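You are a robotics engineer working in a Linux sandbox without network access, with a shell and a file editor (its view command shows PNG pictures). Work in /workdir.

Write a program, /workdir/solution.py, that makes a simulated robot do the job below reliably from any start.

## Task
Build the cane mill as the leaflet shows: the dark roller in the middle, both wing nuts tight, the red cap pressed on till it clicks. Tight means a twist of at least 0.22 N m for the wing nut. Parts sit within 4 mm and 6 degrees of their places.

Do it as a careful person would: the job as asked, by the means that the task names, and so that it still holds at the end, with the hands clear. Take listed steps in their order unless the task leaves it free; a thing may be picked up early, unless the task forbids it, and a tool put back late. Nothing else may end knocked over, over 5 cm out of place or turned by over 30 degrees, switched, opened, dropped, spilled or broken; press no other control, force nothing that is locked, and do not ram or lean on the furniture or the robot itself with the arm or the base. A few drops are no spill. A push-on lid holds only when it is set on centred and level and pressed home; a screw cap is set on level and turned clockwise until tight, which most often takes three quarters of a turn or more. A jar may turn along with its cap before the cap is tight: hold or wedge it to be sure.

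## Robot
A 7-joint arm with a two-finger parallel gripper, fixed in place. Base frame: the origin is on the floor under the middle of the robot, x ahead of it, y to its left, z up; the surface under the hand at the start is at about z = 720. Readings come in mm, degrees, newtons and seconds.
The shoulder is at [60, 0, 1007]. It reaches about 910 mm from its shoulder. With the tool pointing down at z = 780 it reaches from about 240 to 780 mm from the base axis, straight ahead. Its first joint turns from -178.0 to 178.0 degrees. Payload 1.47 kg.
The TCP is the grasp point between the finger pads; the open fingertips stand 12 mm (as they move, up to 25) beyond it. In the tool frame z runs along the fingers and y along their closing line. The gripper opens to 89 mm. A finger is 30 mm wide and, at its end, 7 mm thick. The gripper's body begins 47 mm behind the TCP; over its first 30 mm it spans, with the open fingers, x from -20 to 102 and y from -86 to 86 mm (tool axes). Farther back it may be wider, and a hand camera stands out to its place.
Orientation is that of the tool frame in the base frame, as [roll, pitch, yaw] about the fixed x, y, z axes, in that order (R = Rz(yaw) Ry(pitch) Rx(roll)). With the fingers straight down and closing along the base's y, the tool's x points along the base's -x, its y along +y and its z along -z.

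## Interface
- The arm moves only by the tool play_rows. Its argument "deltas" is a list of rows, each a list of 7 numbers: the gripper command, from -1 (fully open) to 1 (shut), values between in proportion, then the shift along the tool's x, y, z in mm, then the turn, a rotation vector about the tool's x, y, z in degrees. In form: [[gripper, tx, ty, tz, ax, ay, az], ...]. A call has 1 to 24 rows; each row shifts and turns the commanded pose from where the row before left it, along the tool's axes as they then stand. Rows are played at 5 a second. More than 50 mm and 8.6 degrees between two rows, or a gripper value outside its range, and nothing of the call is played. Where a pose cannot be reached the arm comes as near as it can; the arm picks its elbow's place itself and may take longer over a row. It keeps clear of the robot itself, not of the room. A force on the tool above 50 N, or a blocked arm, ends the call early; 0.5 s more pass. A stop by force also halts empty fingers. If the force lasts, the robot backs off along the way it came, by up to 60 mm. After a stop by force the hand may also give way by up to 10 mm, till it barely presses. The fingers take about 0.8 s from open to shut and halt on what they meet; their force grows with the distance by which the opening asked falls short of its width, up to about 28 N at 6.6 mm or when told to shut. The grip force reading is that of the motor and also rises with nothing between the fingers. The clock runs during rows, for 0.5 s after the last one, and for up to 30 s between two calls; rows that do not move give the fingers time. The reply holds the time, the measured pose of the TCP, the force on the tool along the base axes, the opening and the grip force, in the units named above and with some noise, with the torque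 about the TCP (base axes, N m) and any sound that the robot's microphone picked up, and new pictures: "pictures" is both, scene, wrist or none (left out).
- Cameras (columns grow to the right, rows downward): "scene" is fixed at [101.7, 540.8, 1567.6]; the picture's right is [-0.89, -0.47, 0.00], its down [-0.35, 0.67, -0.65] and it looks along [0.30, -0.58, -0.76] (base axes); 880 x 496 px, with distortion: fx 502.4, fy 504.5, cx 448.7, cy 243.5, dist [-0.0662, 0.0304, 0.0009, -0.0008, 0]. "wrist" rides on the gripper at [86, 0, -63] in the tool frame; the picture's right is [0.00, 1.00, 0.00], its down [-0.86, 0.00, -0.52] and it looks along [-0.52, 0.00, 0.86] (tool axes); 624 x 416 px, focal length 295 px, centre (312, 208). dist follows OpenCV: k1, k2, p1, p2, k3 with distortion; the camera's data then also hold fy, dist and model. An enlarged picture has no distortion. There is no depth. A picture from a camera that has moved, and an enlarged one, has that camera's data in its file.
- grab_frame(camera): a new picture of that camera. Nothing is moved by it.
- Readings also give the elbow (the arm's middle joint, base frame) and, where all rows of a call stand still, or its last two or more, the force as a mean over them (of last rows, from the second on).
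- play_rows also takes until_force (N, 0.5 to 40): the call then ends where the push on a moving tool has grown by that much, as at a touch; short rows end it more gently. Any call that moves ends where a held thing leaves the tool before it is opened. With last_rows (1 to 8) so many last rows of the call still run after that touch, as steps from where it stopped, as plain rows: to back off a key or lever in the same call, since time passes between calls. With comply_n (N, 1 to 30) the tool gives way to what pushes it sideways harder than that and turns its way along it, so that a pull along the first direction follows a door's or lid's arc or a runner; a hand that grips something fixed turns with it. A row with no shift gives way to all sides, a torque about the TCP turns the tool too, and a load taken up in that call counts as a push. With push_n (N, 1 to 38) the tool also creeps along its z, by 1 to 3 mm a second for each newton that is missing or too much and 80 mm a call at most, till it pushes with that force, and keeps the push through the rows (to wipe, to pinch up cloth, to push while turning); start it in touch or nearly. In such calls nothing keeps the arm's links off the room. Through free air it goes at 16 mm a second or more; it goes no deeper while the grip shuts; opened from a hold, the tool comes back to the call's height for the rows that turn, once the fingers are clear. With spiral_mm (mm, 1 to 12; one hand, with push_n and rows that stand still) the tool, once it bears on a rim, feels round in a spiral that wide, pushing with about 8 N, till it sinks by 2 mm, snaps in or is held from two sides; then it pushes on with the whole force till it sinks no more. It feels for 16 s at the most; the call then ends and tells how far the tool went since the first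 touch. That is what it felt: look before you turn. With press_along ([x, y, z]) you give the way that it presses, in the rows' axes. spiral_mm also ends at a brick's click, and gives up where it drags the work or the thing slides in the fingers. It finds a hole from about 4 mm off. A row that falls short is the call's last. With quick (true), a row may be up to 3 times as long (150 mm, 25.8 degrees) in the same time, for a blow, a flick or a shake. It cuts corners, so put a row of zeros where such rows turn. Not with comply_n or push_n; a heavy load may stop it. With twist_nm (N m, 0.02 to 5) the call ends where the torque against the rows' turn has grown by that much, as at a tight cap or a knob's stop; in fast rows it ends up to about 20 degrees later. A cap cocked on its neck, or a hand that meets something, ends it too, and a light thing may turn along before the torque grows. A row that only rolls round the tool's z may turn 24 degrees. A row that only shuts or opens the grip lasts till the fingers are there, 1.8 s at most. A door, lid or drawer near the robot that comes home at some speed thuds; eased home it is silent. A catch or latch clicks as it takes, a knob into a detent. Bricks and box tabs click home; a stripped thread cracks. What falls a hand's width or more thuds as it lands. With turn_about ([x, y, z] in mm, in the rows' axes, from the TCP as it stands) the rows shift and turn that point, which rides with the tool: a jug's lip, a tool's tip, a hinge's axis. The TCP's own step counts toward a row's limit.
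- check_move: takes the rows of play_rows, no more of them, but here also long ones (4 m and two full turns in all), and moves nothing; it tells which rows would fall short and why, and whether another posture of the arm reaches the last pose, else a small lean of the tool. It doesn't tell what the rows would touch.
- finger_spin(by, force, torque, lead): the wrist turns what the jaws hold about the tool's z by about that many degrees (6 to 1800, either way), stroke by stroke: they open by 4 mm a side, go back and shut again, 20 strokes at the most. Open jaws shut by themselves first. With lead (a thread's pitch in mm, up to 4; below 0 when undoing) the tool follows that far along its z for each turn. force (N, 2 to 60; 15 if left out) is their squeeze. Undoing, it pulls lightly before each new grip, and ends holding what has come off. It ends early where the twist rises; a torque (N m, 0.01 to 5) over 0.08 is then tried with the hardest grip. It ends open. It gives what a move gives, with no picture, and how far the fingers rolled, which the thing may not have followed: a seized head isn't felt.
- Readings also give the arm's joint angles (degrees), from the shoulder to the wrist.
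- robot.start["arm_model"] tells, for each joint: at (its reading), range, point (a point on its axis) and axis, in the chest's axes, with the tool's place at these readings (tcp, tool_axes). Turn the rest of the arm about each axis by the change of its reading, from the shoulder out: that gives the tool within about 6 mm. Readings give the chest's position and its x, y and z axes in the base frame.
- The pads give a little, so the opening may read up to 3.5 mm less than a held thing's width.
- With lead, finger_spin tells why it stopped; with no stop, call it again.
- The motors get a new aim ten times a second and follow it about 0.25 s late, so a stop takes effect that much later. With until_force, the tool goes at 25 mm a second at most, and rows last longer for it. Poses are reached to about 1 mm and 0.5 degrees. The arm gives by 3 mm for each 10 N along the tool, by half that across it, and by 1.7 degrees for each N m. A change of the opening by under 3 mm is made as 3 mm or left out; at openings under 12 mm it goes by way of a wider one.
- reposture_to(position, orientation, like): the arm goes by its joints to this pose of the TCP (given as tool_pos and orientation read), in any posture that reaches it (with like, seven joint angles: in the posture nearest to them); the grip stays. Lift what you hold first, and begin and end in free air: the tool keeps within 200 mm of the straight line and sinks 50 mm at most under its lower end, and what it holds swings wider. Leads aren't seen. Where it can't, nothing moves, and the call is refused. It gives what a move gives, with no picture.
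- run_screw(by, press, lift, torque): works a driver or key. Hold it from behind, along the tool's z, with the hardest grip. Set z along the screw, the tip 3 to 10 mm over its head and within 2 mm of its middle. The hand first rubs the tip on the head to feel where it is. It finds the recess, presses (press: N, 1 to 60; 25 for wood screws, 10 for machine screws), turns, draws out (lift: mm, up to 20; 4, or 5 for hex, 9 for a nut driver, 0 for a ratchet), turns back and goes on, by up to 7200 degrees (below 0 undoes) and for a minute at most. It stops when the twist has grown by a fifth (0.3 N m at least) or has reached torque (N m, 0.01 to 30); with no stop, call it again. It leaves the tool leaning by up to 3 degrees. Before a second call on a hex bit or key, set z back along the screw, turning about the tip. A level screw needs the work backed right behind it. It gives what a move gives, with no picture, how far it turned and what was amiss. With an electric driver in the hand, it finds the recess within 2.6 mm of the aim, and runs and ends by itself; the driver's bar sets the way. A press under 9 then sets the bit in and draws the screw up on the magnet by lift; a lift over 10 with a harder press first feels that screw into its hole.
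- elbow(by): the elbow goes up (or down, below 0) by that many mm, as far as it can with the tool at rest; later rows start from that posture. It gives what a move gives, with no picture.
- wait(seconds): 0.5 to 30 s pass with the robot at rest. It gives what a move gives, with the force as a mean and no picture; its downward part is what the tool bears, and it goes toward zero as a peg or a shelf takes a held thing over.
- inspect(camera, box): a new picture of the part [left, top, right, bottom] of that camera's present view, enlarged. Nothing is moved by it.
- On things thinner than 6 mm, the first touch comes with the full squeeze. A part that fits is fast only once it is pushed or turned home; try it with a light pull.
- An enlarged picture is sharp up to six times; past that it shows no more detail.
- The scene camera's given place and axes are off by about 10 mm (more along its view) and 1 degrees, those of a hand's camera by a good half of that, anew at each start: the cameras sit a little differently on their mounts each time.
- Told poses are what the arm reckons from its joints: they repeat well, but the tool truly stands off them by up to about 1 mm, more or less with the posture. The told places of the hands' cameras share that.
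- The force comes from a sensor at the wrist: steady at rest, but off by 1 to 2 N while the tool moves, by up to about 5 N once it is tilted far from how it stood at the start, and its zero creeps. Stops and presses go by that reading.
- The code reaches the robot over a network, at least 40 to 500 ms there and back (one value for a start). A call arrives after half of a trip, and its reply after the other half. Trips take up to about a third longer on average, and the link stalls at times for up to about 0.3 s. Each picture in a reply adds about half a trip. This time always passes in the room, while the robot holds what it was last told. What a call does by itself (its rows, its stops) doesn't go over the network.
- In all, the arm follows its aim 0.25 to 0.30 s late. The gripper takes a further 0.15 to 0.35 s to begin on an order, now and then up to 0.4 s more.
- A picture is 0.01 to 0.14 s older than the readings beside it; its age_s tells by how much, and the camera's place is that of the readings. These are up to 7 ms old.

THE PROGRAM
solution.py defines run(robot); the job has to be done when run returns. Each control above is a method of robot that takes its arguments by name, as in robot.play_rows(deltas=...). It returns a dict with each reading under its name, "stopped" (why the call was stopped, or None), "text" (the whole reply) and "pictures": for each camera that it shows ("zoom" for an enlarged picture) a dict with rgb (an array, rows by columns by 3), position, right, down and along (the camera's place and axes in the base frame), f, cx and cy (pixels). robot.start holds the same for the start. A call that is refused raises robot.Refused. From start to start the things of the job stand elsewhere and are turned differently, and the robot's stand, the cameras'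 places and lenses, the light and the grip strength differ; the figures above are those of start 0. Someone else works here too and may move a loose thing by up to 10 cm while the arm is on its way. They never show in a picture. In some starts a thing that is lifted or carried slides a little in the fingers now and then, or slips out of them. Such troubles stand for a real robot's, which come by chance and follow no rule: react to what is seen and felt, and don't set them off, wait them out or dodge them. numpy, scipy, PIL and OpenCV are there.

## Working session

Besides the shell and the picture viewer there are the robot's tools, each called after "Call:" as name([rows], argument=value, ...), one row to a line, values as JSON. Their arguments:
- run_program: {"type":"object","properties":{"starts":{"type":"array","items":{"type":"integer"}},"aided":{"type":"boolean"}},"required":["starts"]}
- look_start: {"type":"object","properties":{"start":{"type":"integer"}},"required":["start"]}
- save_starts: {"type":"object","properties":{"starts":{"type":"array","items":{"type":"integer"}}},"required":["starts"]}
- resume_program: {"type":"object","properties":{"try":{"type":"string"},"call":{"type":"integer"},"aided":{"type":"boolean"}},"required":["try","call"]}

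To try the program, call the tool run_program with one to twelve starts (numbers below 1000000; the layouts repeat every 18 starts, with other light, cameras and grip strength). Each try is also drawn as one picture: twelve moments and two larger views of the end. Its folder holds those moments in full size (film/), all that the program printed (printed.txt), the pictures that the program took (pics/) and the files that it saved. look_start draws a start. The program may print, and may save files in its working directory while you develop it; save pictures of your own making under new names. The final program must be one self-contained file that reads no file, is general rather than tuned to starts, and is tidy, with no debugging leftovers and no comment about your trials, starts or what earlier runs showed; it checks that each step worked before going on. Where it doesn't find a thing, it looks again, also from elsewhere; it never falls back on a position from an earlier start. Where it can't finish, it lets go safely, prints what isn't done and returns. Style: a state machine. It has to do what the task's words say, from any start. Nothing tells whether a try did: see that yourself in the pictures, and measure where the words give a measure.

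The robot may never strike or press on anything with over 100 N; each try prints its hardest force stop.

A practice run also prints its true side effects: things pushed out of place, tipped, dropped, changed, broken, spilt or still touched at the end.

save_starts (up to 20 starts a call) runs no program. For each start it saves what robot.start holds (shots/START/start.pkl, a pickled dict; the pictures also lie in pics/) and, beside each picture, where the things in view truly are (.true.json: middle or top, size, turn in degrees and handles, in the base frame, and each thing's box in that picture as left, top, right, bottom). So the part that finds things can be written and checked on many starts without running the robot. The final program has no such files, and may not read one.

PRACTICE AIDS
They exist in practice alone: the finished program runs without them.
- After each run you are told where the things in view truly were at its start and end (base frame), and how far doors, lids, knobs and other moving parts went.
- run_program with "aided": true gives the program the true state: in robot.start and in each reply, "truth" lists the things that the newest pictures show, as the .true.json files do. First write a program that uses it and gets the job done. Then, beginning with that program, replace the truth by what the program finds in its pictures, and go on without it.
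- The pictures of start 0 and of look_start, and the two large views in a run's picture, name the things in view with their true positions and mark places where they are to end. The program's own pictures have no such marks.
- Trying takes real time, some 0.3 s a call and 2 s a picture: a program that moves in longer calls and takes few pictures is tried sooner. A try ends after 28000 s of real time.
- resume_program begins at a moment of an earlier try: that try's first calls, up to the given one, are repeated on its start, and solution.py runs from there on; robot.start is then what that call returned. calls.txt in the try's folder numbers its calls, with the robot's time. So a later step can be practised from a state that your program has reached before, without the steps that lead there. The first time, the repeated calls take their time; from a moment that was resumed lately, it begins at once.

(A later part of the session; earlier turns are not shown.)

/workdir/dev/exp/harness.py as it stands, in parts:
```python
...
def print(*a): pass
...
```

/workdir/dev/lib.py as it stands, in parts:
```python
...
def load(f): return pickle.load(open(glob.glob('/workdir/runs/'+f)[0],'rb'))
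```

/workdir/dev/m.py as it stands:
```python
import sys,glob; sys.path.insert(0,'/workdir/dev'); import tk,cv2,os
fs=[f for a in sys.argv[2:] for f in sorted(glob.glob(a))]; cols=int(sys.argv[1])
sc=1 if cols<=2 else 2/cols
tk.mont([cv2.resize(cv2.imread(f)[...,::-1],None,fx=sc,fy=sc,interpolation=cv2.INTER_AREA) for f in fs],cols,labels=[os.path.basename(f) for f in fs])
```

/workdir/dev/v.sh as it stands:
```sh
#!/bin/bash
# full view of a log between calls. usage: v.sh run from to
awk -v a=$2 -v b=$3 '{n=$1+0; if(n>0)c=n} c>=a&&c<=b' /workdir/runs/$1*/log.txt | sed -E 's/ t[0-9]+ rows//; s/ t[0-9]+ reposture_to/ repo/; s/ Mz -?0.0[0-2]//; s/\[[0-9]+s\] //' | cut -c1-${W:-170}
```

```bash
cd /workdir/dev; W=200 ./v.sh 026_start22 160 206 | grep -v "3r z0"
```

```text
  160 2r z0 -> at [469.6 17.6 970.] e[-0.5 -0.9 -0.1] F [0.1 0.1 0.] w 17.50 
  161 fit bush s 0.82 d(tool) [0.4 0. 0.7] rot [-0.3 -0.1 0.4]
161 CHOOSE middle roller
  plan dark roller [436. 346.2 798.]@0 build=True g0 hc0.0 c0.0 lean 0/0 spin -33/9 to [479.7 69.7 886.2]
161 LOCATE middle roller
  163 repo -> at [405.3 374. 965.2] F [0.2 0.5 0.4] Mz -0.04 w 88.40 
  165 review dark0.75 pale0.81 bush0.91 moved []
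  166 repo -> at [436.1 345.9 969.5] F [0.2 0. 0.3] w 88.40 
  167 4r z25 -> at [436.3 346. 943.7] e[0.3 -0.2 -0.3] F [0.3 0.3 0.1] w 88.40 
  168 fit dark_roller s 0.63 d(tool) [-2.3 1.6 -0.5] rot [0.4 0.4 -1.4]
  168 fit dark_roller s 0.59 d(tool) [-0.2 -0.1 -0.] rot [0. 0. -0.]
168 PICK middle roller
  170 2r z45 -> at [435.4 343.1 899.4] e[0.5 -0.2 0.3] F [-0.1 0.6 0.1] w 25.70 
  171 7r z45 {uf: 8} -> at [435.2 343.2 853.8] e[0.3 -0.1 -0.3] F [-0.1 0.4 0.5] w 25.70 
173 TROUBLE in pick: the dark roller is not between the fingers
173 RECOVER middle roller
  174 7r z-115 -> at [434.8 342.8 969.3] e[-0.1 -0.6 0.2] F [0.2 -0.1 0.3] w 25.10 
174 SEARCH middle roller
  176 repo -> at [300.2 373.7 965.4] F [0.2 0.6 0.8] Mz -0.06 w 88.40 
  179 repo -> at [462.2 367.8 965.7] F [0.3 0.5 0.5] w 88.40 
  182 repo -> at [453.6 206.7 965.2] F [-0.6 0.4 0.6] Mz -0.11 w 88.40 
  184 review bush0.40 bush0.74 pale0.80 moved [(bush, array([321.7, 309.4, 731.5]))]
  found [dark roller [332.3 356. 744.]@90 s0.78, bush [320.4 304.4 731.6]@4 s0.86] missing [] leads []
184 CHOOSE middle roller
  plan dark roller [332.3 356. 744.]@90 build=False g0 hc0.9 c6.3 lean 33/57 spin -120/-1 to [471.2 421.1 860.]
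184 LOCATE middle roller
  185 repo -> at [380.1 329.9 964.9] F [0.1 0.1 0.3] w 88.40 
  187 review pale0.73 dark0.76 bush0.83 moved []
  188 repo -> at [277.3 357.6 973.3] F [0.6 0.5 0.6] Mz -0.04 w 88.40 
  189 7r z111 -> at [277.2 356.8 840.4] e[0.4 -0.5 -0.3] F [0.6 0.6 -0.1] Mz -0.06 w 88.40 
  190 fit dark_roller s 0.61 d(tool) [1.3 0.5 0.2] rot [0.2 -0.1 -0.1]
  190 fit dark_roller s 0.69 d(tool) [-0.1 -0.1 0.] rot [0.1 0. 0.1]
190 PICK middle roller
  192 2r z38 -> at [278.2 358.4 796.1] e[0. 0.5 0.1] F [0.2 0.7 0.7] Mz -0.05 w 25.70 
  193 7r z38 {uf: 8} -> at [278.2 358. 751.6] e[0. 0.1 0.6] F [0.4 0.6 0.4] Mz -0.05 w 25.70 
  195 9r z-190 -> part [-67.4 285.3 248.4] yaw 27.9 tilt 89.7 e[0.1 0. -0.3] F [0.7 0.4 -2.1] Mz -0.04 w 9.60 
195 SET_DOWN middle roller
196 reposture_to REFUSED it found no way there; nothing moved
  197 24r z44 -> part [-3. 357.1 224.6] yaw -133.7 tilt 0.1 e[-0.3 0.5 -0.4] F [0.2 0.5 -1.9] Mz -0.10 w 9.60 
  198 8r z96 -> part [-2.4 356.5 47.9] yaw -133.7 tilt 0.0 e[0.4 -0.1 -0.2] F [-0.1 0.6 -2.2] Mz -0.13 w 9.60 
  199 fit dark_roller s 0.53 d(tool) [0.9 0.7 0.5] rot [-0. 0.4 -0.]
  200 fit rack s 0.83 d(tool) [-0.1 0.7 -0.1] rot [-0.1 -0.1 -0.]
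  200 fit rack s 0.83 d(tool) [-0. 0. -0.] rot [0. 0. -0.]
  201 1r z6 -> part [-3.4 355.4 36.3] yaw -133.8 tilt 0.2 e[-0.5 -0.1 0.2] F [-0.1 0.9 -1.9] Mz -0.12 w 9.60 
  202 14r z19 {uf: 6} -> part [-2.5 355.8 25.3] yaw -133.8 tilt 0.2 F [-0.3 0.6 0.6] Mz -0.10 w 9.60 @7: touch
  203 11r z14 {uf: 9} -> part [-1.5 356.7 25.3] yaw -133.7 tilt 0.3 F [0. 0.4 -0.3] Mz -0.05 w 9.60 @3: touch
  204 5r z0 {push_n: 9, spiral_mm: 2.5} -> part [30.1 389.8 28.6] yaw -133.9 tilt 6.5 F [-0.5 0.1 4.] Mz -0.05 w 9.60 went: [40.1, 42.7, 2.7]
205 play_rows REFUSED row 1 steps farther than a row can; nothing moved
205 TROUBLE in set_down: play_rows was refused: row 1 steps farther than a row can; nothing moved
205 RECOVER middle roller
205 LAY_DOWN middle roller
  206 11r z-193 -> part [-3.7 353. 267.7] yaw -134.0 tilt 6.4 e[1.5 -0.8 -1.9] F [0.3 0.6 -1.7] Mz -0.04 w 9.60 
```

```bash
cd /workdir/dev; grep "^  172 " /workdir/runs/026_start22/log.txt | cut -c1-200; W=200 ./v.sh 026_start22 326 346 | grep -v "repo"; python m.py 2 '/workdir/runs/026_start22/ov_0168*' '/workdir/runs/026_start22/ov_0199*' '/workdir/runs/026_start22/ov_0200*' '/workdir/runs/026_start22/ov_0328*'; python - <<'E'
import json,glob
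for s in range(18):
    for t in json.load(open(f'/workdir/shots/{s}/pics/000_scene.true.json')):
        if 'roller' in t['name'] and (t['tilt'] or t['centre'][2] not in(786,798)): print(s,t['name'],t['centre'],t['tilt'],t['foot_top_z'])
E
```

```text
  172 t293 rows 3r z0 -> at [435.1 343.3 854.] e[0.2 -0. -0.1] F [-0.3 0.2 0.4] Mz 0.00 w 13.90 
  327 5r z53 -> at [348.8 403.8 944.2] e[0.2 -0.1 0.2] F [0.4 0.4 -0.1] w 88.80 
  328 fit pale_roller s 0.71 d(tool) [0.5 -0. -0.] rot [1.6 0.9 -4.6]
  328 fit pale_roller s 0.69 d(tool) [0. -0.1 -0.] rot [-0. 0. -0.]
328 PICK right roller
  329 3r z0 -> at [348.8 403.8 944.4] e[0.2 -0.1 0.4] F [0.3 0.2 0.2] w 25.70 
  330 2r z45 -> at [349.5 404.9 899.6] e[0.5 0.3 0.4] F [0.5 0.6 0.] w 25.70 
  331 7r z45 {uf: 8} -> at [349.1 404.6 854.1] e[0.1 -0. -0.1] F [0.6 0.8 0.4] w 25.70 
  332 3r z0 -> at [349.2 404.6 854.2] e[0.2 -0. 0.] F [0.6 0.7 0.4] w 13.50 
  333 3r z0 -> at [349.1 404.6 854.2] e[0.1 -0. 0.] F [0.6 0.7 0.3] w 26.10 
333 TROUBLE in pick: the pale roller is not between the fingers
333 RECOVER right roller
  334 7r z-143 -> at [349.3 404.7 998.] e[0.3 0.1 0.5] F [0.4 0.6 0.5] w 26.10 
334 SEARCH right roller
  335 3r z0 -> at [349.2 404.6 997.5] e[0.2 -0. 0.] F [0.5 0.6 0.4] w 88.80 
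  344 review bush0.74 rack0.93 moved []
  found [pale roller [348.7 404.3 786.]@0 s0.86] missing [] leads []
344 CHOOSE right roller
  plan pale roller [348.7 404.3 786.]@0 build=True g0 hc0.0 c3.1 lean 0/0 spin 13/77 to [479.8 18.7 886.2]
344 LOCATE right rollerTraceback (most recent call last):
  File "<stdin>", line 4, in <module>
TypeError: string indices must be integers, not 'str'
```

View /tmp/a.png

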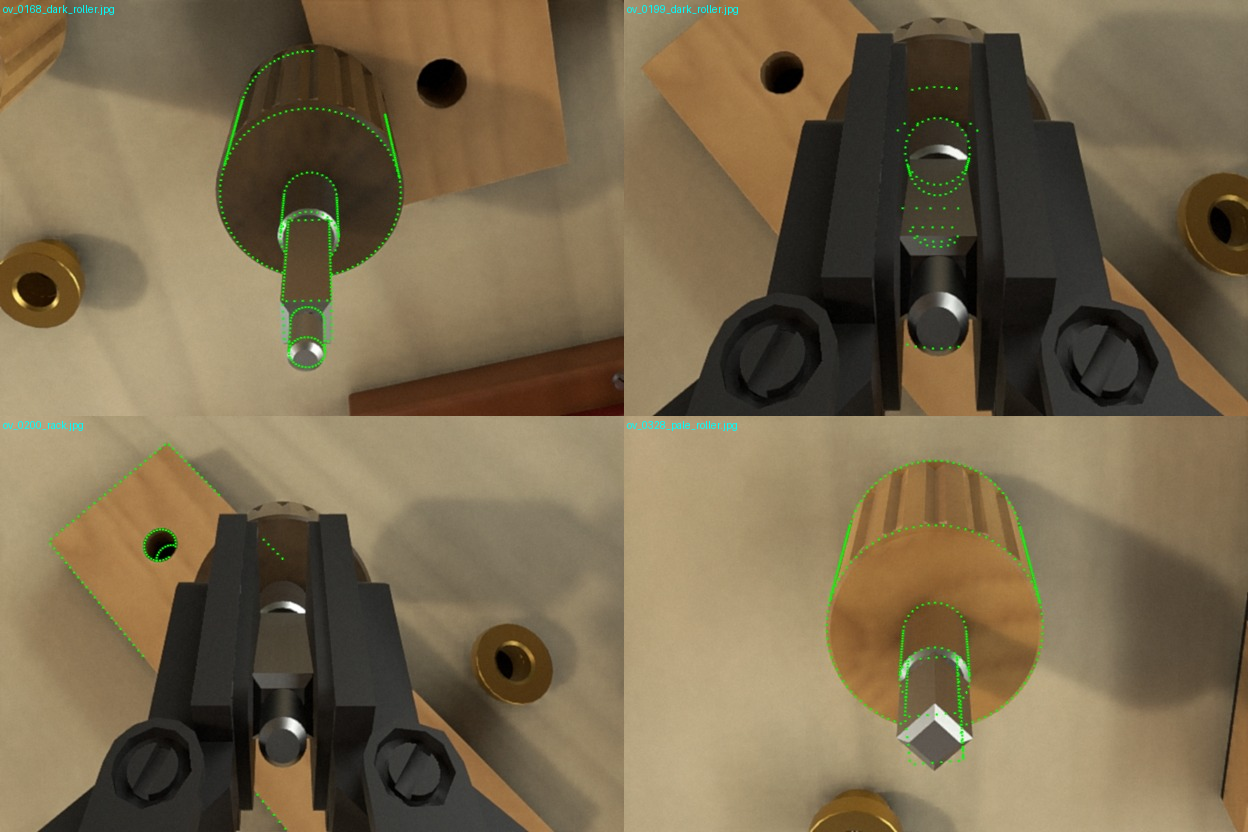

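```bash
cd /workdir/dev; python - <<'E'
import json,glob
for s in range(18):
    d=json.load(open(f'/workdir/shots/{s}/pics/000_scene.true.json')); d=d['things'] if isinstance(d,dict) else d
    for t in d:
        if 'roller' in t['name'] and 'rack' not in t['name'] and (t.get('tilt') or t['centre'][2] not in(786,798)): print(s,t['name'],t['centre'],t['tilt'],t['foot_top_z'])
E
W=175 ./v.sh 026_start20 278 480 | grep -E "plan|TROUBLE|found|fit|\{|REFUSED" | grep -v "uf: 8" | head -60
```

```text
2 pale roller [750.0, 497.0, 744.0] 90 [710.0, 777.0]
4 dark king roller [436.0, 347.0, 805.0] 0 [727.0, 883.0]
9 dark king roller [640.0, 145.0, 768.0] 61 [701.0, 835.0]
11 pale roller [569.0, 267.0, 744.0] 90 [710.0, 778.0]
15 pale roller [731.0, 160.0, 744.0] 90 [710.0, 778.0]
17 dark king roller [645.0, 36.0, 744.0] 90 [719.0, 769.0]
  found [pale roller [440.5 475.5 744.]@90 s0.64] missing [] leads []
  plan pale roller [440.5 475.5 744.]@90 build=False g1 hc3.6 c9.2 lean 36/57 spin -20/3 to [632.4 362.2 783.3]
  287 fit pale_roller s 0.65 d(tool) [0.7 -1.2 0.2] rot [-0.5 -0.3 1.]
  287 fit pale_roller s 0.85 d(tool) [0. 0.1 0.] rot [-0. 0. -0.1]
291 TROUBLE in pick: there is no free way for the arm
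  292 24r z-190 {uf: 10} -> part [-158.7 342.4 141.1] yaw 164.6 tilt 90.0 e[-1.5 -1.4 -117.8] F [0.2 -0.3 -2.4] Mz -0.04 w 47.60 out of reach, approached as far as the arm can
293 reposture_to REFUSED it found no way there; nothing moved
  295 24r z97 {uf: 4} -> part [-158.3 342.4 24.1] yaw 164.5 tilt 90.1 F [0.2 -0.1 -2.2] Mz -0.04 w 47.60 @24: touch
  297 12r z-97 {uf: 10} -> at [432.5 467.2 877.2] e[-11.4 -6.9 -116.1] F [0. -0.1 -0.3] w 55.20 
  found [pale roller [439.5 473.9 743.2]@91 s0.65] missing [] leads []
  plan pale roller [439.5 473.9 743.2]@91 build=False g1 hc3.6 c9.3 lean 38/57 spin -18/3 to [632.4 362.2 783.3]
  313 fit pale_roller s 0.57 d(tool) [0.9 -0.9 0.9] rot [-0.2 -0. 0.2]
  313 fit pale_roller s 0.83 d(tool) [0.3 -0.2 -0.3] rot [-0.1 0. -0.1]
317 TROUBLE in pick: there is no free way for the arm
  318 24r z-186 {uf: 10} -> part [-158.4 342.2 132.] yaw 163.0 tilt 91.2 e[-0.6 -0.1 -127.9] F [0.2 0.1 -2.9] Mz -0.04 w 47.60 out of reach, approached as far as the arm can: 
319 reposture_to REFUSED it found no way there; nothing moved
  321 24r z94 {uf: 4} -> part [-158.5 341.6 24.7] yaw 163.0 tilt 91.2 F [0.4 0.3 -2.8] Mz -0.06 w 47.60 @24: touch
  323 12r z-94 {uf: 10} -> at [431.2 466.9 876.4] e[-12.6 -7.2 -116.9] F [0.3 0.4 -0.4] Mz -0.04 w 55.20 
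  found [] missing [pale roller] leads [array([448., 428., 735.])]
  found [] missing [pale roller] leads []
  found [pale roller [437.4 475.4 744.]@90 s0.75] missing [] leads []
  plan pale roller [437.4 475.4 744.]@90 build=False g1 hc3.6 c9.2 lean 36/57 spin -19/3 to [632.4 362.2 783.3]
  392 fit pale_roller s 0.68 d(tool) [0.1 1.1 0.4] rot [-0.3 -0.2 0.7]
  392 fit pale_roller s 0.83 d(tool) [0. 0. -0.] rot [-0. 0. -0.]
397 TROUBLE in pick: the way up was stopped (stopped in row 8: the held thing left the tool; the commanded pose is now the measured one)
  399 7r z-54 {uf: 10} -> at [413.4 444.9 991.8] e[-1.4 -1.4 -1.5] F [0.3 0.3 -0.4] Mz -0.03 w 55.20 
  found [] missing [pale roller] leads [array([488., 428., 747.]), array([484., 468., 741.])]
  found [pale roller [495.2 449.7 741.2]@90 s0.70] missing [] leads []
  plan pale roller [495.2 449.7 741.2]@90 build=False g1 hc4.0 c6.3 lean 23/15 spin -28/21 to [440.8 467.5 759.5]
  425 fit pale_roller s 0.63 d(tool) [-1. 1.5 -1.3] rot [0.1 0.1 0.]
  425 fit pale_roller s 0.62 d(tool) [-0. 0. 0.] rot [-0. 0. -0.]
  433 fit pale_roller s 0.63 d(tool) [0.7 0.4 0.] rot [0.1 -0.1 0.9]
  435 9r z10 {uf: 3} -> part [-193.2 372.1 22.] yaw 133.2 tilt 90.0 F [0.4 0.1 -2.3] Mz 0.05 w 47.30 @8: touch
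  found [pale roller [447.3 471. 742.]@90 s0.70] missing [] leads []
  plan pale roller [447.3 471. 742.]@90 build=False g1 hc2.0 c3.0 lean 16/0 spin 20/6 to [439.6 469.8 755.]
  453 fit pale_roller s 0.64 d(tool) [0.5 0.1 0.6] rot [-0.1 -0.1 0.1]
  453 fit pale_roller s 0.68 d(tool) [0.3 0.2 -0.1] rot [-0. -0.1 -0.2]
  461 fit pale_roller s 0.62 d(tool) [-0.1 0.3 -0.9] rot [-0. 5.5 0.8]
  463 10r z11 {uf: 3} -> part [-182.5 357.9 24.2] yaw 52.6 tilt 90.1 F [0.3 -0.1 -2.4] w 47.60 @8: touch
  found [pale roller [442.4 475.2 742.2]@91 s0.73] missing [] leads []
  plan pale roller [442.4 475.2 742.2]@91 build=False g1 hc2.0 c2.7 lean 11/0 spin 5/6 to [439.6 469.8 755.]
```

```bash
cd /workdir/dev; W=175 ./v.sh 026_start34 70 100 | grep -vE "3r z0|repo"; W=175 ./v.sh 026_start34 337 349 | grep -vE "repo"
```

```text
  71 9r z-220 -> part [-170.5 -31.5 225.7] yaw -117.5 tilt 0.1 e[-0.5 -0.1 0.7] F [-0.2 -0.3 -0.4] w 4.00 
71 SEAT strainer
  73 7r z158 -> part [-49.8 0.4 66.4] yaw -90.2 tilt 0.2 e[-0.3 -0.2 -0.4] F [0.3 -0.1 -0.9] w 4.00 
  74 fit strainer s 0.93 d(tool) [-0.9 0.2 -0.3] rot [0.1 -8.2 0.1]
  75 2r z13 -> part [-49. -0.3 53.9] yaw -90.1 tilt 0.2 e[0.4 -0.3 0.3] F [0. -0.1 -0.4] w 4.00 
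  76 13r z32 {uf: 6} -> part [-48.6 -0.6 42.6] yaw -90.1 tilt 0.2 F [-0.3 -0.3 0.9] w 4.00 @6: touch
  77 10r z23 {uf: 9} -> part [-48.8 -0.8 42.5] yaw -90.1 tilt 0.2 F [-0.5 -0.4 0.6] w 4.00 @3: touch
  78 5r z0 {push_n: 9, spiral_mm: 2.5} -> part [-49.1 -3.1 34.5] yaw -90.0 tilt 1.0 F [-3.2 -0.9 6.9] Mz 0.03 w 4.00 went: [0.3, -1.7, -7.9] | @5: it sank and bears again, or 
  79 8r z13 {uf: 6} -> part [-49. -2.9 34.3] yaw -89.9 tilt 0.3 F [-0.5 0.7 0.7] w 4.00 @2: touch
  80 9r z15 {uf: 9} -> part [-49. -2.7 34.2] yaw -89.9 tilt 0.7 F [-1.1 0.2 0.9] w 4.00 @2: touch
  81 5r z0 {push_n: 9, spiral_mm: 2.5} -> part [-48.7 -2.3 32.5] yaw -89.2 tilt 1.4 F [-3.1 0.9 7.7] Mz -0.36 w 4.40 went: [-0.2, 0.2, -1.7]
  82 7r z11 {uf: 6} -> part [-49.2 -2.5 31.4] yaw -88.9 tilt 0.8 F [3. -0.3 -4.1] Mz -0.10 w 4.00 @2: touch
  83 9r z12 {uf: 9} -> part [-49.9 -2.4 30.6] yaw -88.8 tilt 0.5 F [2.7 -0.6 -0.8] Mz -0.06 w 4.00 @5: touch
  84 5r z0 {push_n: 9, spiral_mm: 2.5} -> part [-49.4 -2.4 25.9] yaw -90.1 tilt 3.2 F [1. 0.6 7.5] w 4.00 went: [1.2, 1.7, -4.6] | @5: it sank and bears again, or is held from
84 TROUBLE in seat: the strainer did not go in
84 RECOVER strainer
  85 9r z-199 -> part [-49.5 -1.6 226.5] yaw -90.0 tilt 3.2 e[-0.1 0.8 0.4] F [-0.1 0.1 -0.7] w 4.00 
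85 SEAT strainer
  87 8r z161 -> part [-49.8 -4. 67.4] yaw -89.9 tilt 8.1 e[-0.2 -0.3 0.2] F [0.1 0. -0.9] w 4.00 
  88 fit strainer s 0.93 d(tool) [0.7 0.3 -0.2] rot [0.1 -0.1 0.]
  89 2r z14 -> part [-49.1 -0.6 54.4] yaw -90.0 tilt 0.1 e[0.3 -0.7 0.6] F [0.2 -0.1 -0.6] w 4.00 
  90 13r z32 {uf: 6} -> part [-48.5 -0.1 43.] yaw -90.0 tilt 0.1 F [0. -0.1 0.5] w 4.00 @6: touch
  91 10r z23 {uf: 9} -> part [-48.5 -0.1 42.9] yaw -89.9 tilt 0.4 F [0.1 -0.3 -0.1] w 4.00 @3: touch
  92 5r z0 {push_n: 9, spiral_mm: 2.5} -> part [-47.8 7.6 43.6] yaw -89.7 tilt 0.4 F [-1. -0.1 7.5] Mz 0.04 w 4.00 went: [0.9, 7.8, 0.8]
  93 9r z21 {uf: 6} -> part [-47.9 7.3 43.1] yaw -89.3 tilt 0.6 F [0.1 -0.1 -0.7] w 4.00 @2: touch
  94 10r z23 {uf: 9} -> part [-48.8 1. 41.5] yaw -89.5 tilt 0.5 F [0.2 -0.1 -0.3] w 4.00 @3: touch
  95 5r z0 {push_n: 9, spiral_mm: 2.5} -> part [-47.4 0.3 40.9] yaw -87.1 tilt 0.9 F [-1.9 0.1 7.4] w 4.00 went: [0.3, -0.3, -0.5]
  96 9r z20 {uf: 6} -> part [-47.7 0.3 40.8] yaw -87.9 tilt 0.6 F [0.1 0.2 -0.3] w 4.00 @2: touch
  97 10r z21 {uf: 9} -> part [-48.3 0.4 40.9] yaw -89.9 tilt 0.1 F [-0.9 -0.7 1.] w 4.00 @2: touch
  98 5r z0 {push_n: 9, spiral_mm: 2.5} -> part [-48.2 2.5 40.9] yaw -86.9 tilt 0.6 F [-0.1 -0.8 7.3] Mz 0.03 w 4.00 went: [-0.3, 1.7, -0.1]
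98 TROUBLE in seat: the strainer did not go in
98 RECOVER strainer
  99 8r z-182 -> part [-49.6 2.6 220.7] yaw -87.5 tilt 0.2 e[-1.2 0.6 -4.5] F [0.1 0.1 -0.6] w 4.00 
99 SEAT strainer
  337 3r z0 -> at [529.1 -86. 998.5] e[-0.9 0. 1.] F [0.3 -0.2 0.] w 88.90 
  340 review head0.85 stra0.94 moved []
  342 7r z158 -> at [423.6 81.8 839.4] e[-0.1 -0.4 0.1] F [0.8 -0.1 -0.5] w 88.90 
  343 fit head_beam s 0.73 d(tool) [-0.2 -0.1 -0.2] rot [0.1 -0.1 -0.]
  343 fit head_beam s 0.68 d(tool) [-0. 0.1 0.] rot [0. 0. 0.1]
343 PICK head beam
  344 3r z0 -> at [423.7 81.8 839.6] e[0. -0.4 0.3] F [0.3 -0.2 -0.1] w 46.40 
  345 2r z45 -> at [423.9 82. 794.4] e[0.4 -0.4 -0.1] F [0.3 -0.2 0.] w 46.40 
  346 7r z45 {uf: 8} -> at [424.1 82. 749.7] e[0.7 -0.4 0.2] F [0.3 -0.4 0.2] w 46.40 
  347 3r z0 -> at [423.9 82.1 749.8] e[0.5 -0.3 0.3] F [0.4 -0.3 0.3] Mz 0.05 w 29.90 
  348 10r z-254 -> part [-97.2 -43.2 69.] yaw 94.6 tilt 0.2 F [0.2 -0.6 -0.2] w 0.00 @5: the held thing left the tool
348 TROUBLE in pick: the way up was stopped (stopped in row 5: the held thing left the tool; the commanded pose is now the measured one)
348 RECOVER head beam
  349 3r z0 -> at [423.4 83. 818.7] e[-0.7 0.6 0.1] F [0.2 -0.4 -0.2] w 36.70 
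```

```bash
cd /workdir/dev; W=175 ./v.sh 026_start34 56 70 | grep -vE "repo"; W=175 ./v.sh 026_start34 100 128 | grep -vE "3r z0|repo"; ls /workdir/runs/026_start34/ov_0[01]* | head -8; python m.py 2 '/workdir/runs/026_start34/ov_006*strainer*' '/workdir/runs/026_start34/ov_0074*' '/workdir/runs/026_start34/ov_0088*' '/workdir/runs/026_start34/ov_0102*'
```

```text
  57 3r z60 -> at [511.9 22.7 920.2] e[-0.2 -0.2 0.2] F [-0.2 -0.2 0.2] w 88.90 
  60 2r z-60 -> at [511.9 22.9 980.8] e[-0.2 -0. 0.8] F [-0.4 -0.1 0.] w 88.90 
  found 22 min 0.81 missing [] leads []
  he [-3.2 1.2 3.4] mill [529.9 20.3 720.] -0.04
60 CHOOSE strainer
  plan strainer [334.9 -11. 743.6]@0 build=True g0 hc0.0 c1.4 lean 0/0 spin -65/-87 to [480.4 20.4 786.3]
60 LOCATE strainer
  63 review wing0.79 bush0.89 pill0.92 moved []
  65 6r z114 -> at [334.7 -11.2 855.5] e[-0.2 -0.2 0.2] F [0.3 -0. -0.3] w 88.90 
  66 fit strainer s 0.85 d(tool) [-0.5 -0.4 -0.5] rot [-0.1 -0.4 1.]
  66 fit strainer s 0.94 d(tool) [0.2 0.2 -0.] rot [-0. -0. -0.4]
66 PICK strainer
  67 3r z0 -> at [334.7 -11.2 855.6] e[-0.2 -0.2 0.3] F [-0.2 -0.1 0.] w 20.00 
  68 2r z45 -> at [334.4 -11.1 810.4] e[-0.2 -0.7 -0.1] F [-0.4 0. -0.1] w 20.00 
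  69 7r z45 {uf: 8} -> at [334.8 -10.9 765.4] e[0.2 -0.6 -0.1] F [-0.3 -0.3 -0.1] w 20.00 
  70 3r z0 -> at [334.8 -10.9 765.3] e[0.2 -0.6 -0.2] F [-0.2 -0.2 -0.] w 4.00 
  101 8r z161 -> part [-49.9 -4.4 67.] yaw -89.8 tilt 8.3 e[-0.5 -0.5 -0.4] F [0.5 0.2 -1.] w 4.00 
  102 fit strainer s 0.93 d(tool) [0.7 -0.1 0.] rot [0.2 -0.1 0.1]
  103 2r z14 -> part [-49.9 0.7 53.8] yaw -90.0 tilt 0.1 e[-0.5 0.7 0.1] F [0.2 -0.1 -0.6] w 4.00 
  104 13r z32 {uf: 6} -> part [-48.8 -0.2 40.7] yaw -90.0 tilt 0.2 F [0.4 0. 0.] w 4.00 @7: touch
  105 10r z21 {uf: 9} -> part [-48.8 -0.2 40.7] yaw -90.0 tilt 0.2 F [0.7 -0.3 0.2] w 4.00 @2: touch
  106 5r z0 {push_n: 9, spiral_mm: 2.5} -> part [-49.7 4.2 41.] yaw -90.5 tilt 2.0 F [-0.6 -1.1 7.] w 4.00 went: [0.8, 3.5, 0.3]
  107 9r z19 {uf: 6} -> part [-49.6 4.4 41.] yaw -89.8 tilt 1.9 F [-0.1 -0.2 0.3] w 4.00 @2: touch
  108 10r z20 {uf: 9} -> part [-48.9 0.9 40.4] yaw -89.9 tilt 0.2 F [0.1 0. -0.4] w 4.00 @3: touch
  109 5r z0 {push_n: 9, spiral_mm: 2.5} -> part [-50.3 -0.7 40.] yaw -89.3 tilt 1.1 F [-1.1 -1.1 7.1] w 4.00 went: [-2.8, -1.5, -0.4]
  110 9r z19 {uf: 6} -> part [-50.2 -0.8 39.8] yaw -89.5 tilt 0.8 F [0.8 -0.1 -0.5] w 4.00 @2: touch
  111 10r z20 {uf: 9} -> part [-48.8 -0. 39.9] yaw -89.8 tilt 0.2 F [0.1 -0.5 -0.2] w 4.00 @3: touch
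  112 5r z0 {push_n: 9, spiral_mm: 2.5} -> part [-50.3 5.7 40.3] yaw -88.4 tilt 1.5 F [-2. -1.4 7.] w 4.00 went: [-0.4, 5.5, 0.7]
112 TROUBLE in seat: the strainer did not go in
112 RECOVER strainer
112 LAY_DOWN strainer
  113 8r z-183 -> part [-52.9 9. 221.] yaw -87.4 tilt 1.5 e[-2.5 3.3 -4.3] F [0. 0.1 -0.7] w 4.00 
  115 24r z117 {uf: 4} -> part [4.8 -401.5 102.] yaw -129.9 tilt 1.7 e[-0.3 0.3 -0.9] F [0. 0. -0.7] w 4.00 
  116 24r z116 {uf: 4} -> part [5.4 -401.7 1.5] yaw -130.0 tilt 1.6 F [-0.2 0. 0.3] w 4.00 @23: touch
  118 9r z-207 -> at [526.8 -377.6 972.] e[0.5 -0. 0.4] F [0.1 0. -0.1] w 10.80 
118 SEARCH strainer
  128 review pill0.81 gear0.85 gear0.86 moved []
  found [strainer [536.1 -378.5 739.]@0 s0.80] missing [] leads []
128 CHOOSE strainer
  plan strainer [536.1 -378.5 739.]@0 build=True g0 hc0.0 c0.5 lean 0/0 spin -90/-87 to [480.4 20.4 786.3]
128 LOCATE strainer
/workdir/runs/026_start34/ov_0066_strainer.jpg
/workdir/runs/026_start34/ov_0074_strainer.jpg
/workdir/runs/026_start34/ov_0088_strainer.jpg
/workdir/runs/026_start34/ov_0102_strainer.jpg
/workdir/runs/026_start34/ov_0134_strainer.jpg
/workdir/runs/026_start34/ov_0142_strainer.jpg
/workdir/runs/026_start34/ov_0148_strainer.jpg
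/workdir/runs/026_start34/ov_0155_bush.jpg
```

View /tmp/a.png

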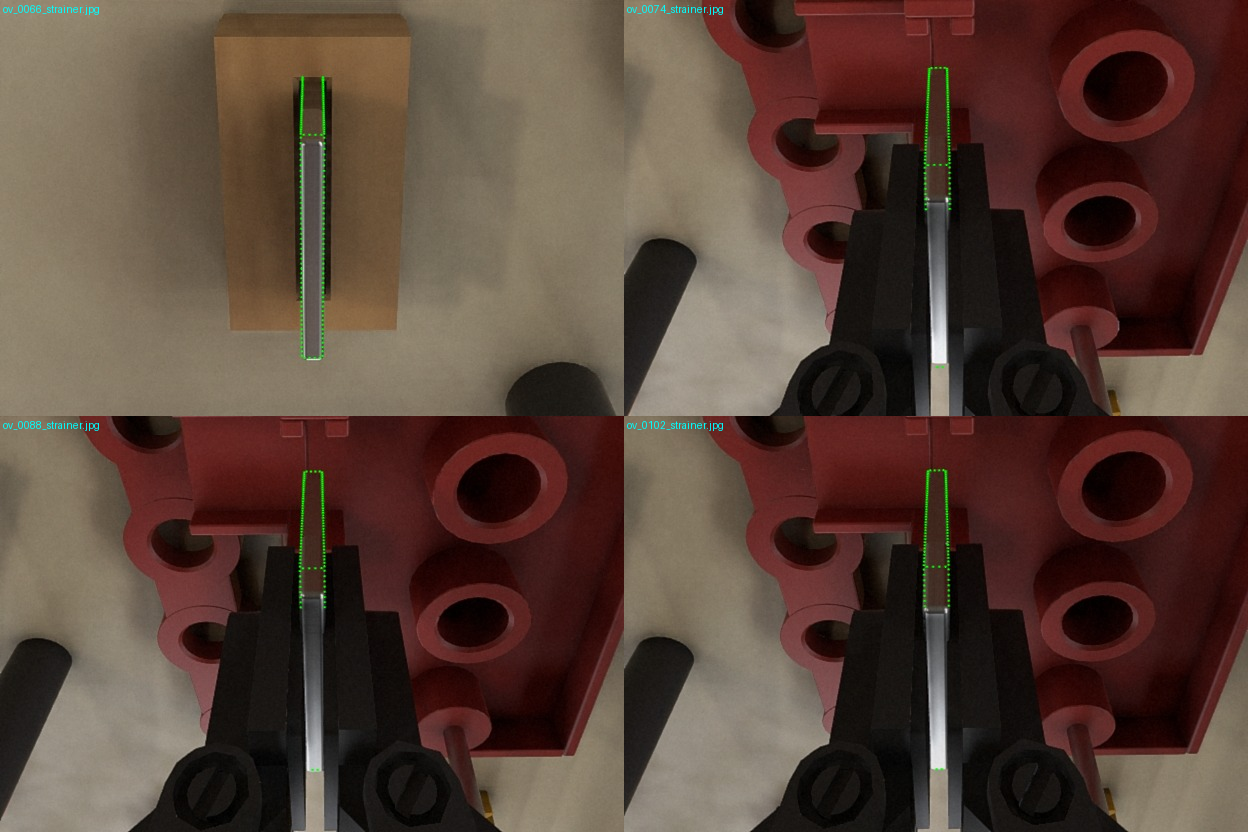

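```bash
cd /workdir/dev; W=260 ./v.sh 026_start20 281 293 | grep -v "3r z0"; ls /workdir/runs/026_start34/pics | sed -n 118,124p; sed -n 284,290p /workdir/runs/026_start20/calls.txt | cut -c1-300; cat /workdir/runs/026_start34/pics/074*json | cut -c1-600; python - <<'E'
import pickle
st=pickle.load(open('/workdir/shots/2/start.pkl','rb')); print(st['arm_model']['range'])
E
```

```text
  281 review bush0.94 moved []
  found [pale roller [440.5 475.5 744.]@90 s0.64] missing [] leads []
281 CHOOSE right roller
  plan pale roller [440.5 475.5 744.]@90 build=False g1 hc3.6 c9.2 lean 36/57 spin -20/3 to [632.4 362.2 783.3]
281 LOCATE right roller
  282 repo -> at [374. 489.5 993.2] F [0.4 0.1 -0.1] Mz -0.04 w 88.50 
  284 review pale0.70 moved []
  285 repo -> at [397.6 421.6 1007.2] F [0.5 -0.1 -0.1] Mz -0.06 w 88.50 
  286 8r z105 -> at [434.2 467.2 848.7] e[-0.2 -0.3 0.] F [0.5 0.2 -0.3] Mz -0.04 w 88.50 
  287 fit pale_roller s 0.65 d(tool) [0.7 -1.2 0.2] rot [-0.5 -0.3 1.]
  287 fit pale_roller s 0.85 d(tool) [0. 0.1 0.] rot [-0. 0. -0.1]
287 PICK right roller
  289 2r z36 -> at [434.1 468.6 803.6] e[0.1 -0.3 0.] F [0.5 0. 0.] Mz -0.06 w 64.40 
  290 7r z36 {uf: 8} -> at [434.5 468.9 758.3] e[0.5 -0. -0.2] F [0.4 0. 0.2] Mz -0.05 w 64.40 
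291 TROUBLE in pick: there is no free way for the arm
291 RECOVER right roller
291 LAY_DOWN right roller
  292 24r z-190 {uf: 10} -> part [-158.7 342.4 141.1] yaw 164.6 tilt 90.0 e[-1.5 -1.4 -117.8] F [0.2 -0.3 -2.4] Mz -0.04 w 47.60 out of reach, approached as far as the arm can: row 13 (row 13: the arm is stretched; short by 11.0 mm and 0.0 degrees)
293 reposture_to REFUSED it found no way there; nothing moved
166_zoom.png
173_zoom.json
173_zoom.png
177_wrist.json
177_wrist.png
178_zoom.json
178_zoom.png
284 574.6 s inspect
285 577.3 s reposture_to
286 579.6 s play_rows
287 579.8 s inspect
288 582.0 s play_rows
289 583.3 s play_rows
290 586.0 s play_rows
{"position": [374.3, 66.3, 918.9], "right": [0.89, -0.456, -0.0034], "down": [-0.3884, -0.7617, 0.5186], "along": [-0.239, -0.4602, -0.855], "f": 974.9, "cx": 320.3, "cy": 297.1, "age_s": 0.039}
[[-175.0, 175.0], [-116.0, 118.0], [-175.0, 175.0], [-3.0, 181.0], [-175.0, 175.0], [-95.0, 178.0], [-175.0, 175.0]]
```

```bash
cd /workdir/dev; python m.py 2 '/workdir/runs/026_start20/ov_0287*' '/workdir/runs/026_start20/ov_0425*' '/workdir/runs/026_start20/ov_0453*' '/workdir/runs/026_start22/ov_0190*'; ls /workdir/runs/026_start20/search* | head -30 | xargs -n1 basename | tr '\n' ' '; W=175 ./v.sh 026_start33 225 300 | grep -E "plan|TROUBLE|found|fit|\{|REFUSED" | grep -v "uf: 8" | head -40
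```

```text
search103.pkl search253.pkl search281.pkl search307.pkl search333.pkl search343.pkl search409.pkl search419.pkl search447.pkl search475.pkl search503.pkl search531.pkl search559.pkl search587.pkl search615.pkl search643.pkl search671.pkl search697.pkl   found [pale roller [446.6 190.6 743.2]@91 s0.75] missing [] leads []
  plan pale roller [446.6 190.6 743.2]@91 build=False g1 hc2.0 c8.4 lean 34/57 spin -5/10 to [599. 246. 792.5]
  237 fit pale_roller s 0.66 d(tool) [0.1 -0.2 0.1] rot [-0. -0.1 0.1]
  237 fit pale_roller s 0.61 d(tool) [-0.3 -0.1 0.2] rot [-0. -0. -0.]
243 reposture_to REFUSED it found no way there; nothing moved
  246 fit pale_roller s 0.73 d(tool) [0.4 0.4 -0.6] rot [1.5 0. -1.]
  247 fit rack s 0.90 d(tool) [-0.9 0. -1.3] rot [-0. -0. 0.]
  247 fit rack s 0.91 d(tool) [0. 0. 0.] rot [0. -0. -0.]
  249 14r z19 {uf: 6} -> part [127.3 378.9 4.9] yaw -166.2 tilt 0.1 F [0.1 -0.4 1.1] w 47.10 @13: touch
  plan pale roller [606.8 248.2 790.9]@0 build=True g0 hc0.0 c0.0 lean 0/0 spin 11/52 to [479.4 -181.8 886.2]
  258 fit pale_roller s 0.76 d(tool) [-0.4 0.7 -0.1] rot [3. 1.4 -5.5]
  258 fit pale_roller s 0.73 d(tool) [-0.1 0. 0.] rot [0. -0. 0.]
  266 fit pale_roller s 0.80 d(tool) [1.4 0.5 -0.8] rot [-0. 0.9 -0.1]
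  268 13r z34 {uf: 6} -> part [0.9 -51.3 31.] yaw 105.0 tilt 0.2 e[1.3 0.1 3.3] F [-0.6 1. 4.3] w 9.70 
  272 fit pale_roller s 0.88 d(tool) [1.2 -0.5 -0.7] rot [-0.1 -0.1 -0.]
  plan pillar [490.3 -434.7 757.5]@0 build=True g0 hc0.0 c0.1 lean 0/0 spin 1/57 to [479.4 -24.8 833.2]
  279 fit pillar s 0.75 d(tool) [-0.3 0.4 0.] rot [0.2 -0. -0.4]
  279 fit pillar s 0.86 d(tool) [-0. 0. 0.] rot [0. -0. 0.]
  287 fit pillar s 0.88 d(tool) [0.1 0.7 0.1] rot [0.4 -0.3 -0.2]
  289 24r z104 {uf: 6} -> part [0.4 106.7 45.2] yaw 120.1 tilt 0.2 e[0.5 0.5 0.3] F [1.3 0.5 0.4] w 24.90 
  290 5r z5 {uf: 6} -> part [0.5 106.6 44.4] yaw 120.1 tilt 0.2 F [0.7 0.1 1.8] w 24.90 @3: touch
  294 fit pillar s 0.92 d(tool) [0.6 0. -0.8] rot [0. -0.2 -0.9]
  plan pillar [595.4 -228.5 757.5]@0 build=True g0 hc0.0 c0.1 lean 0/0 spin -6/31 to [479.4 -236.8 833.2]
```

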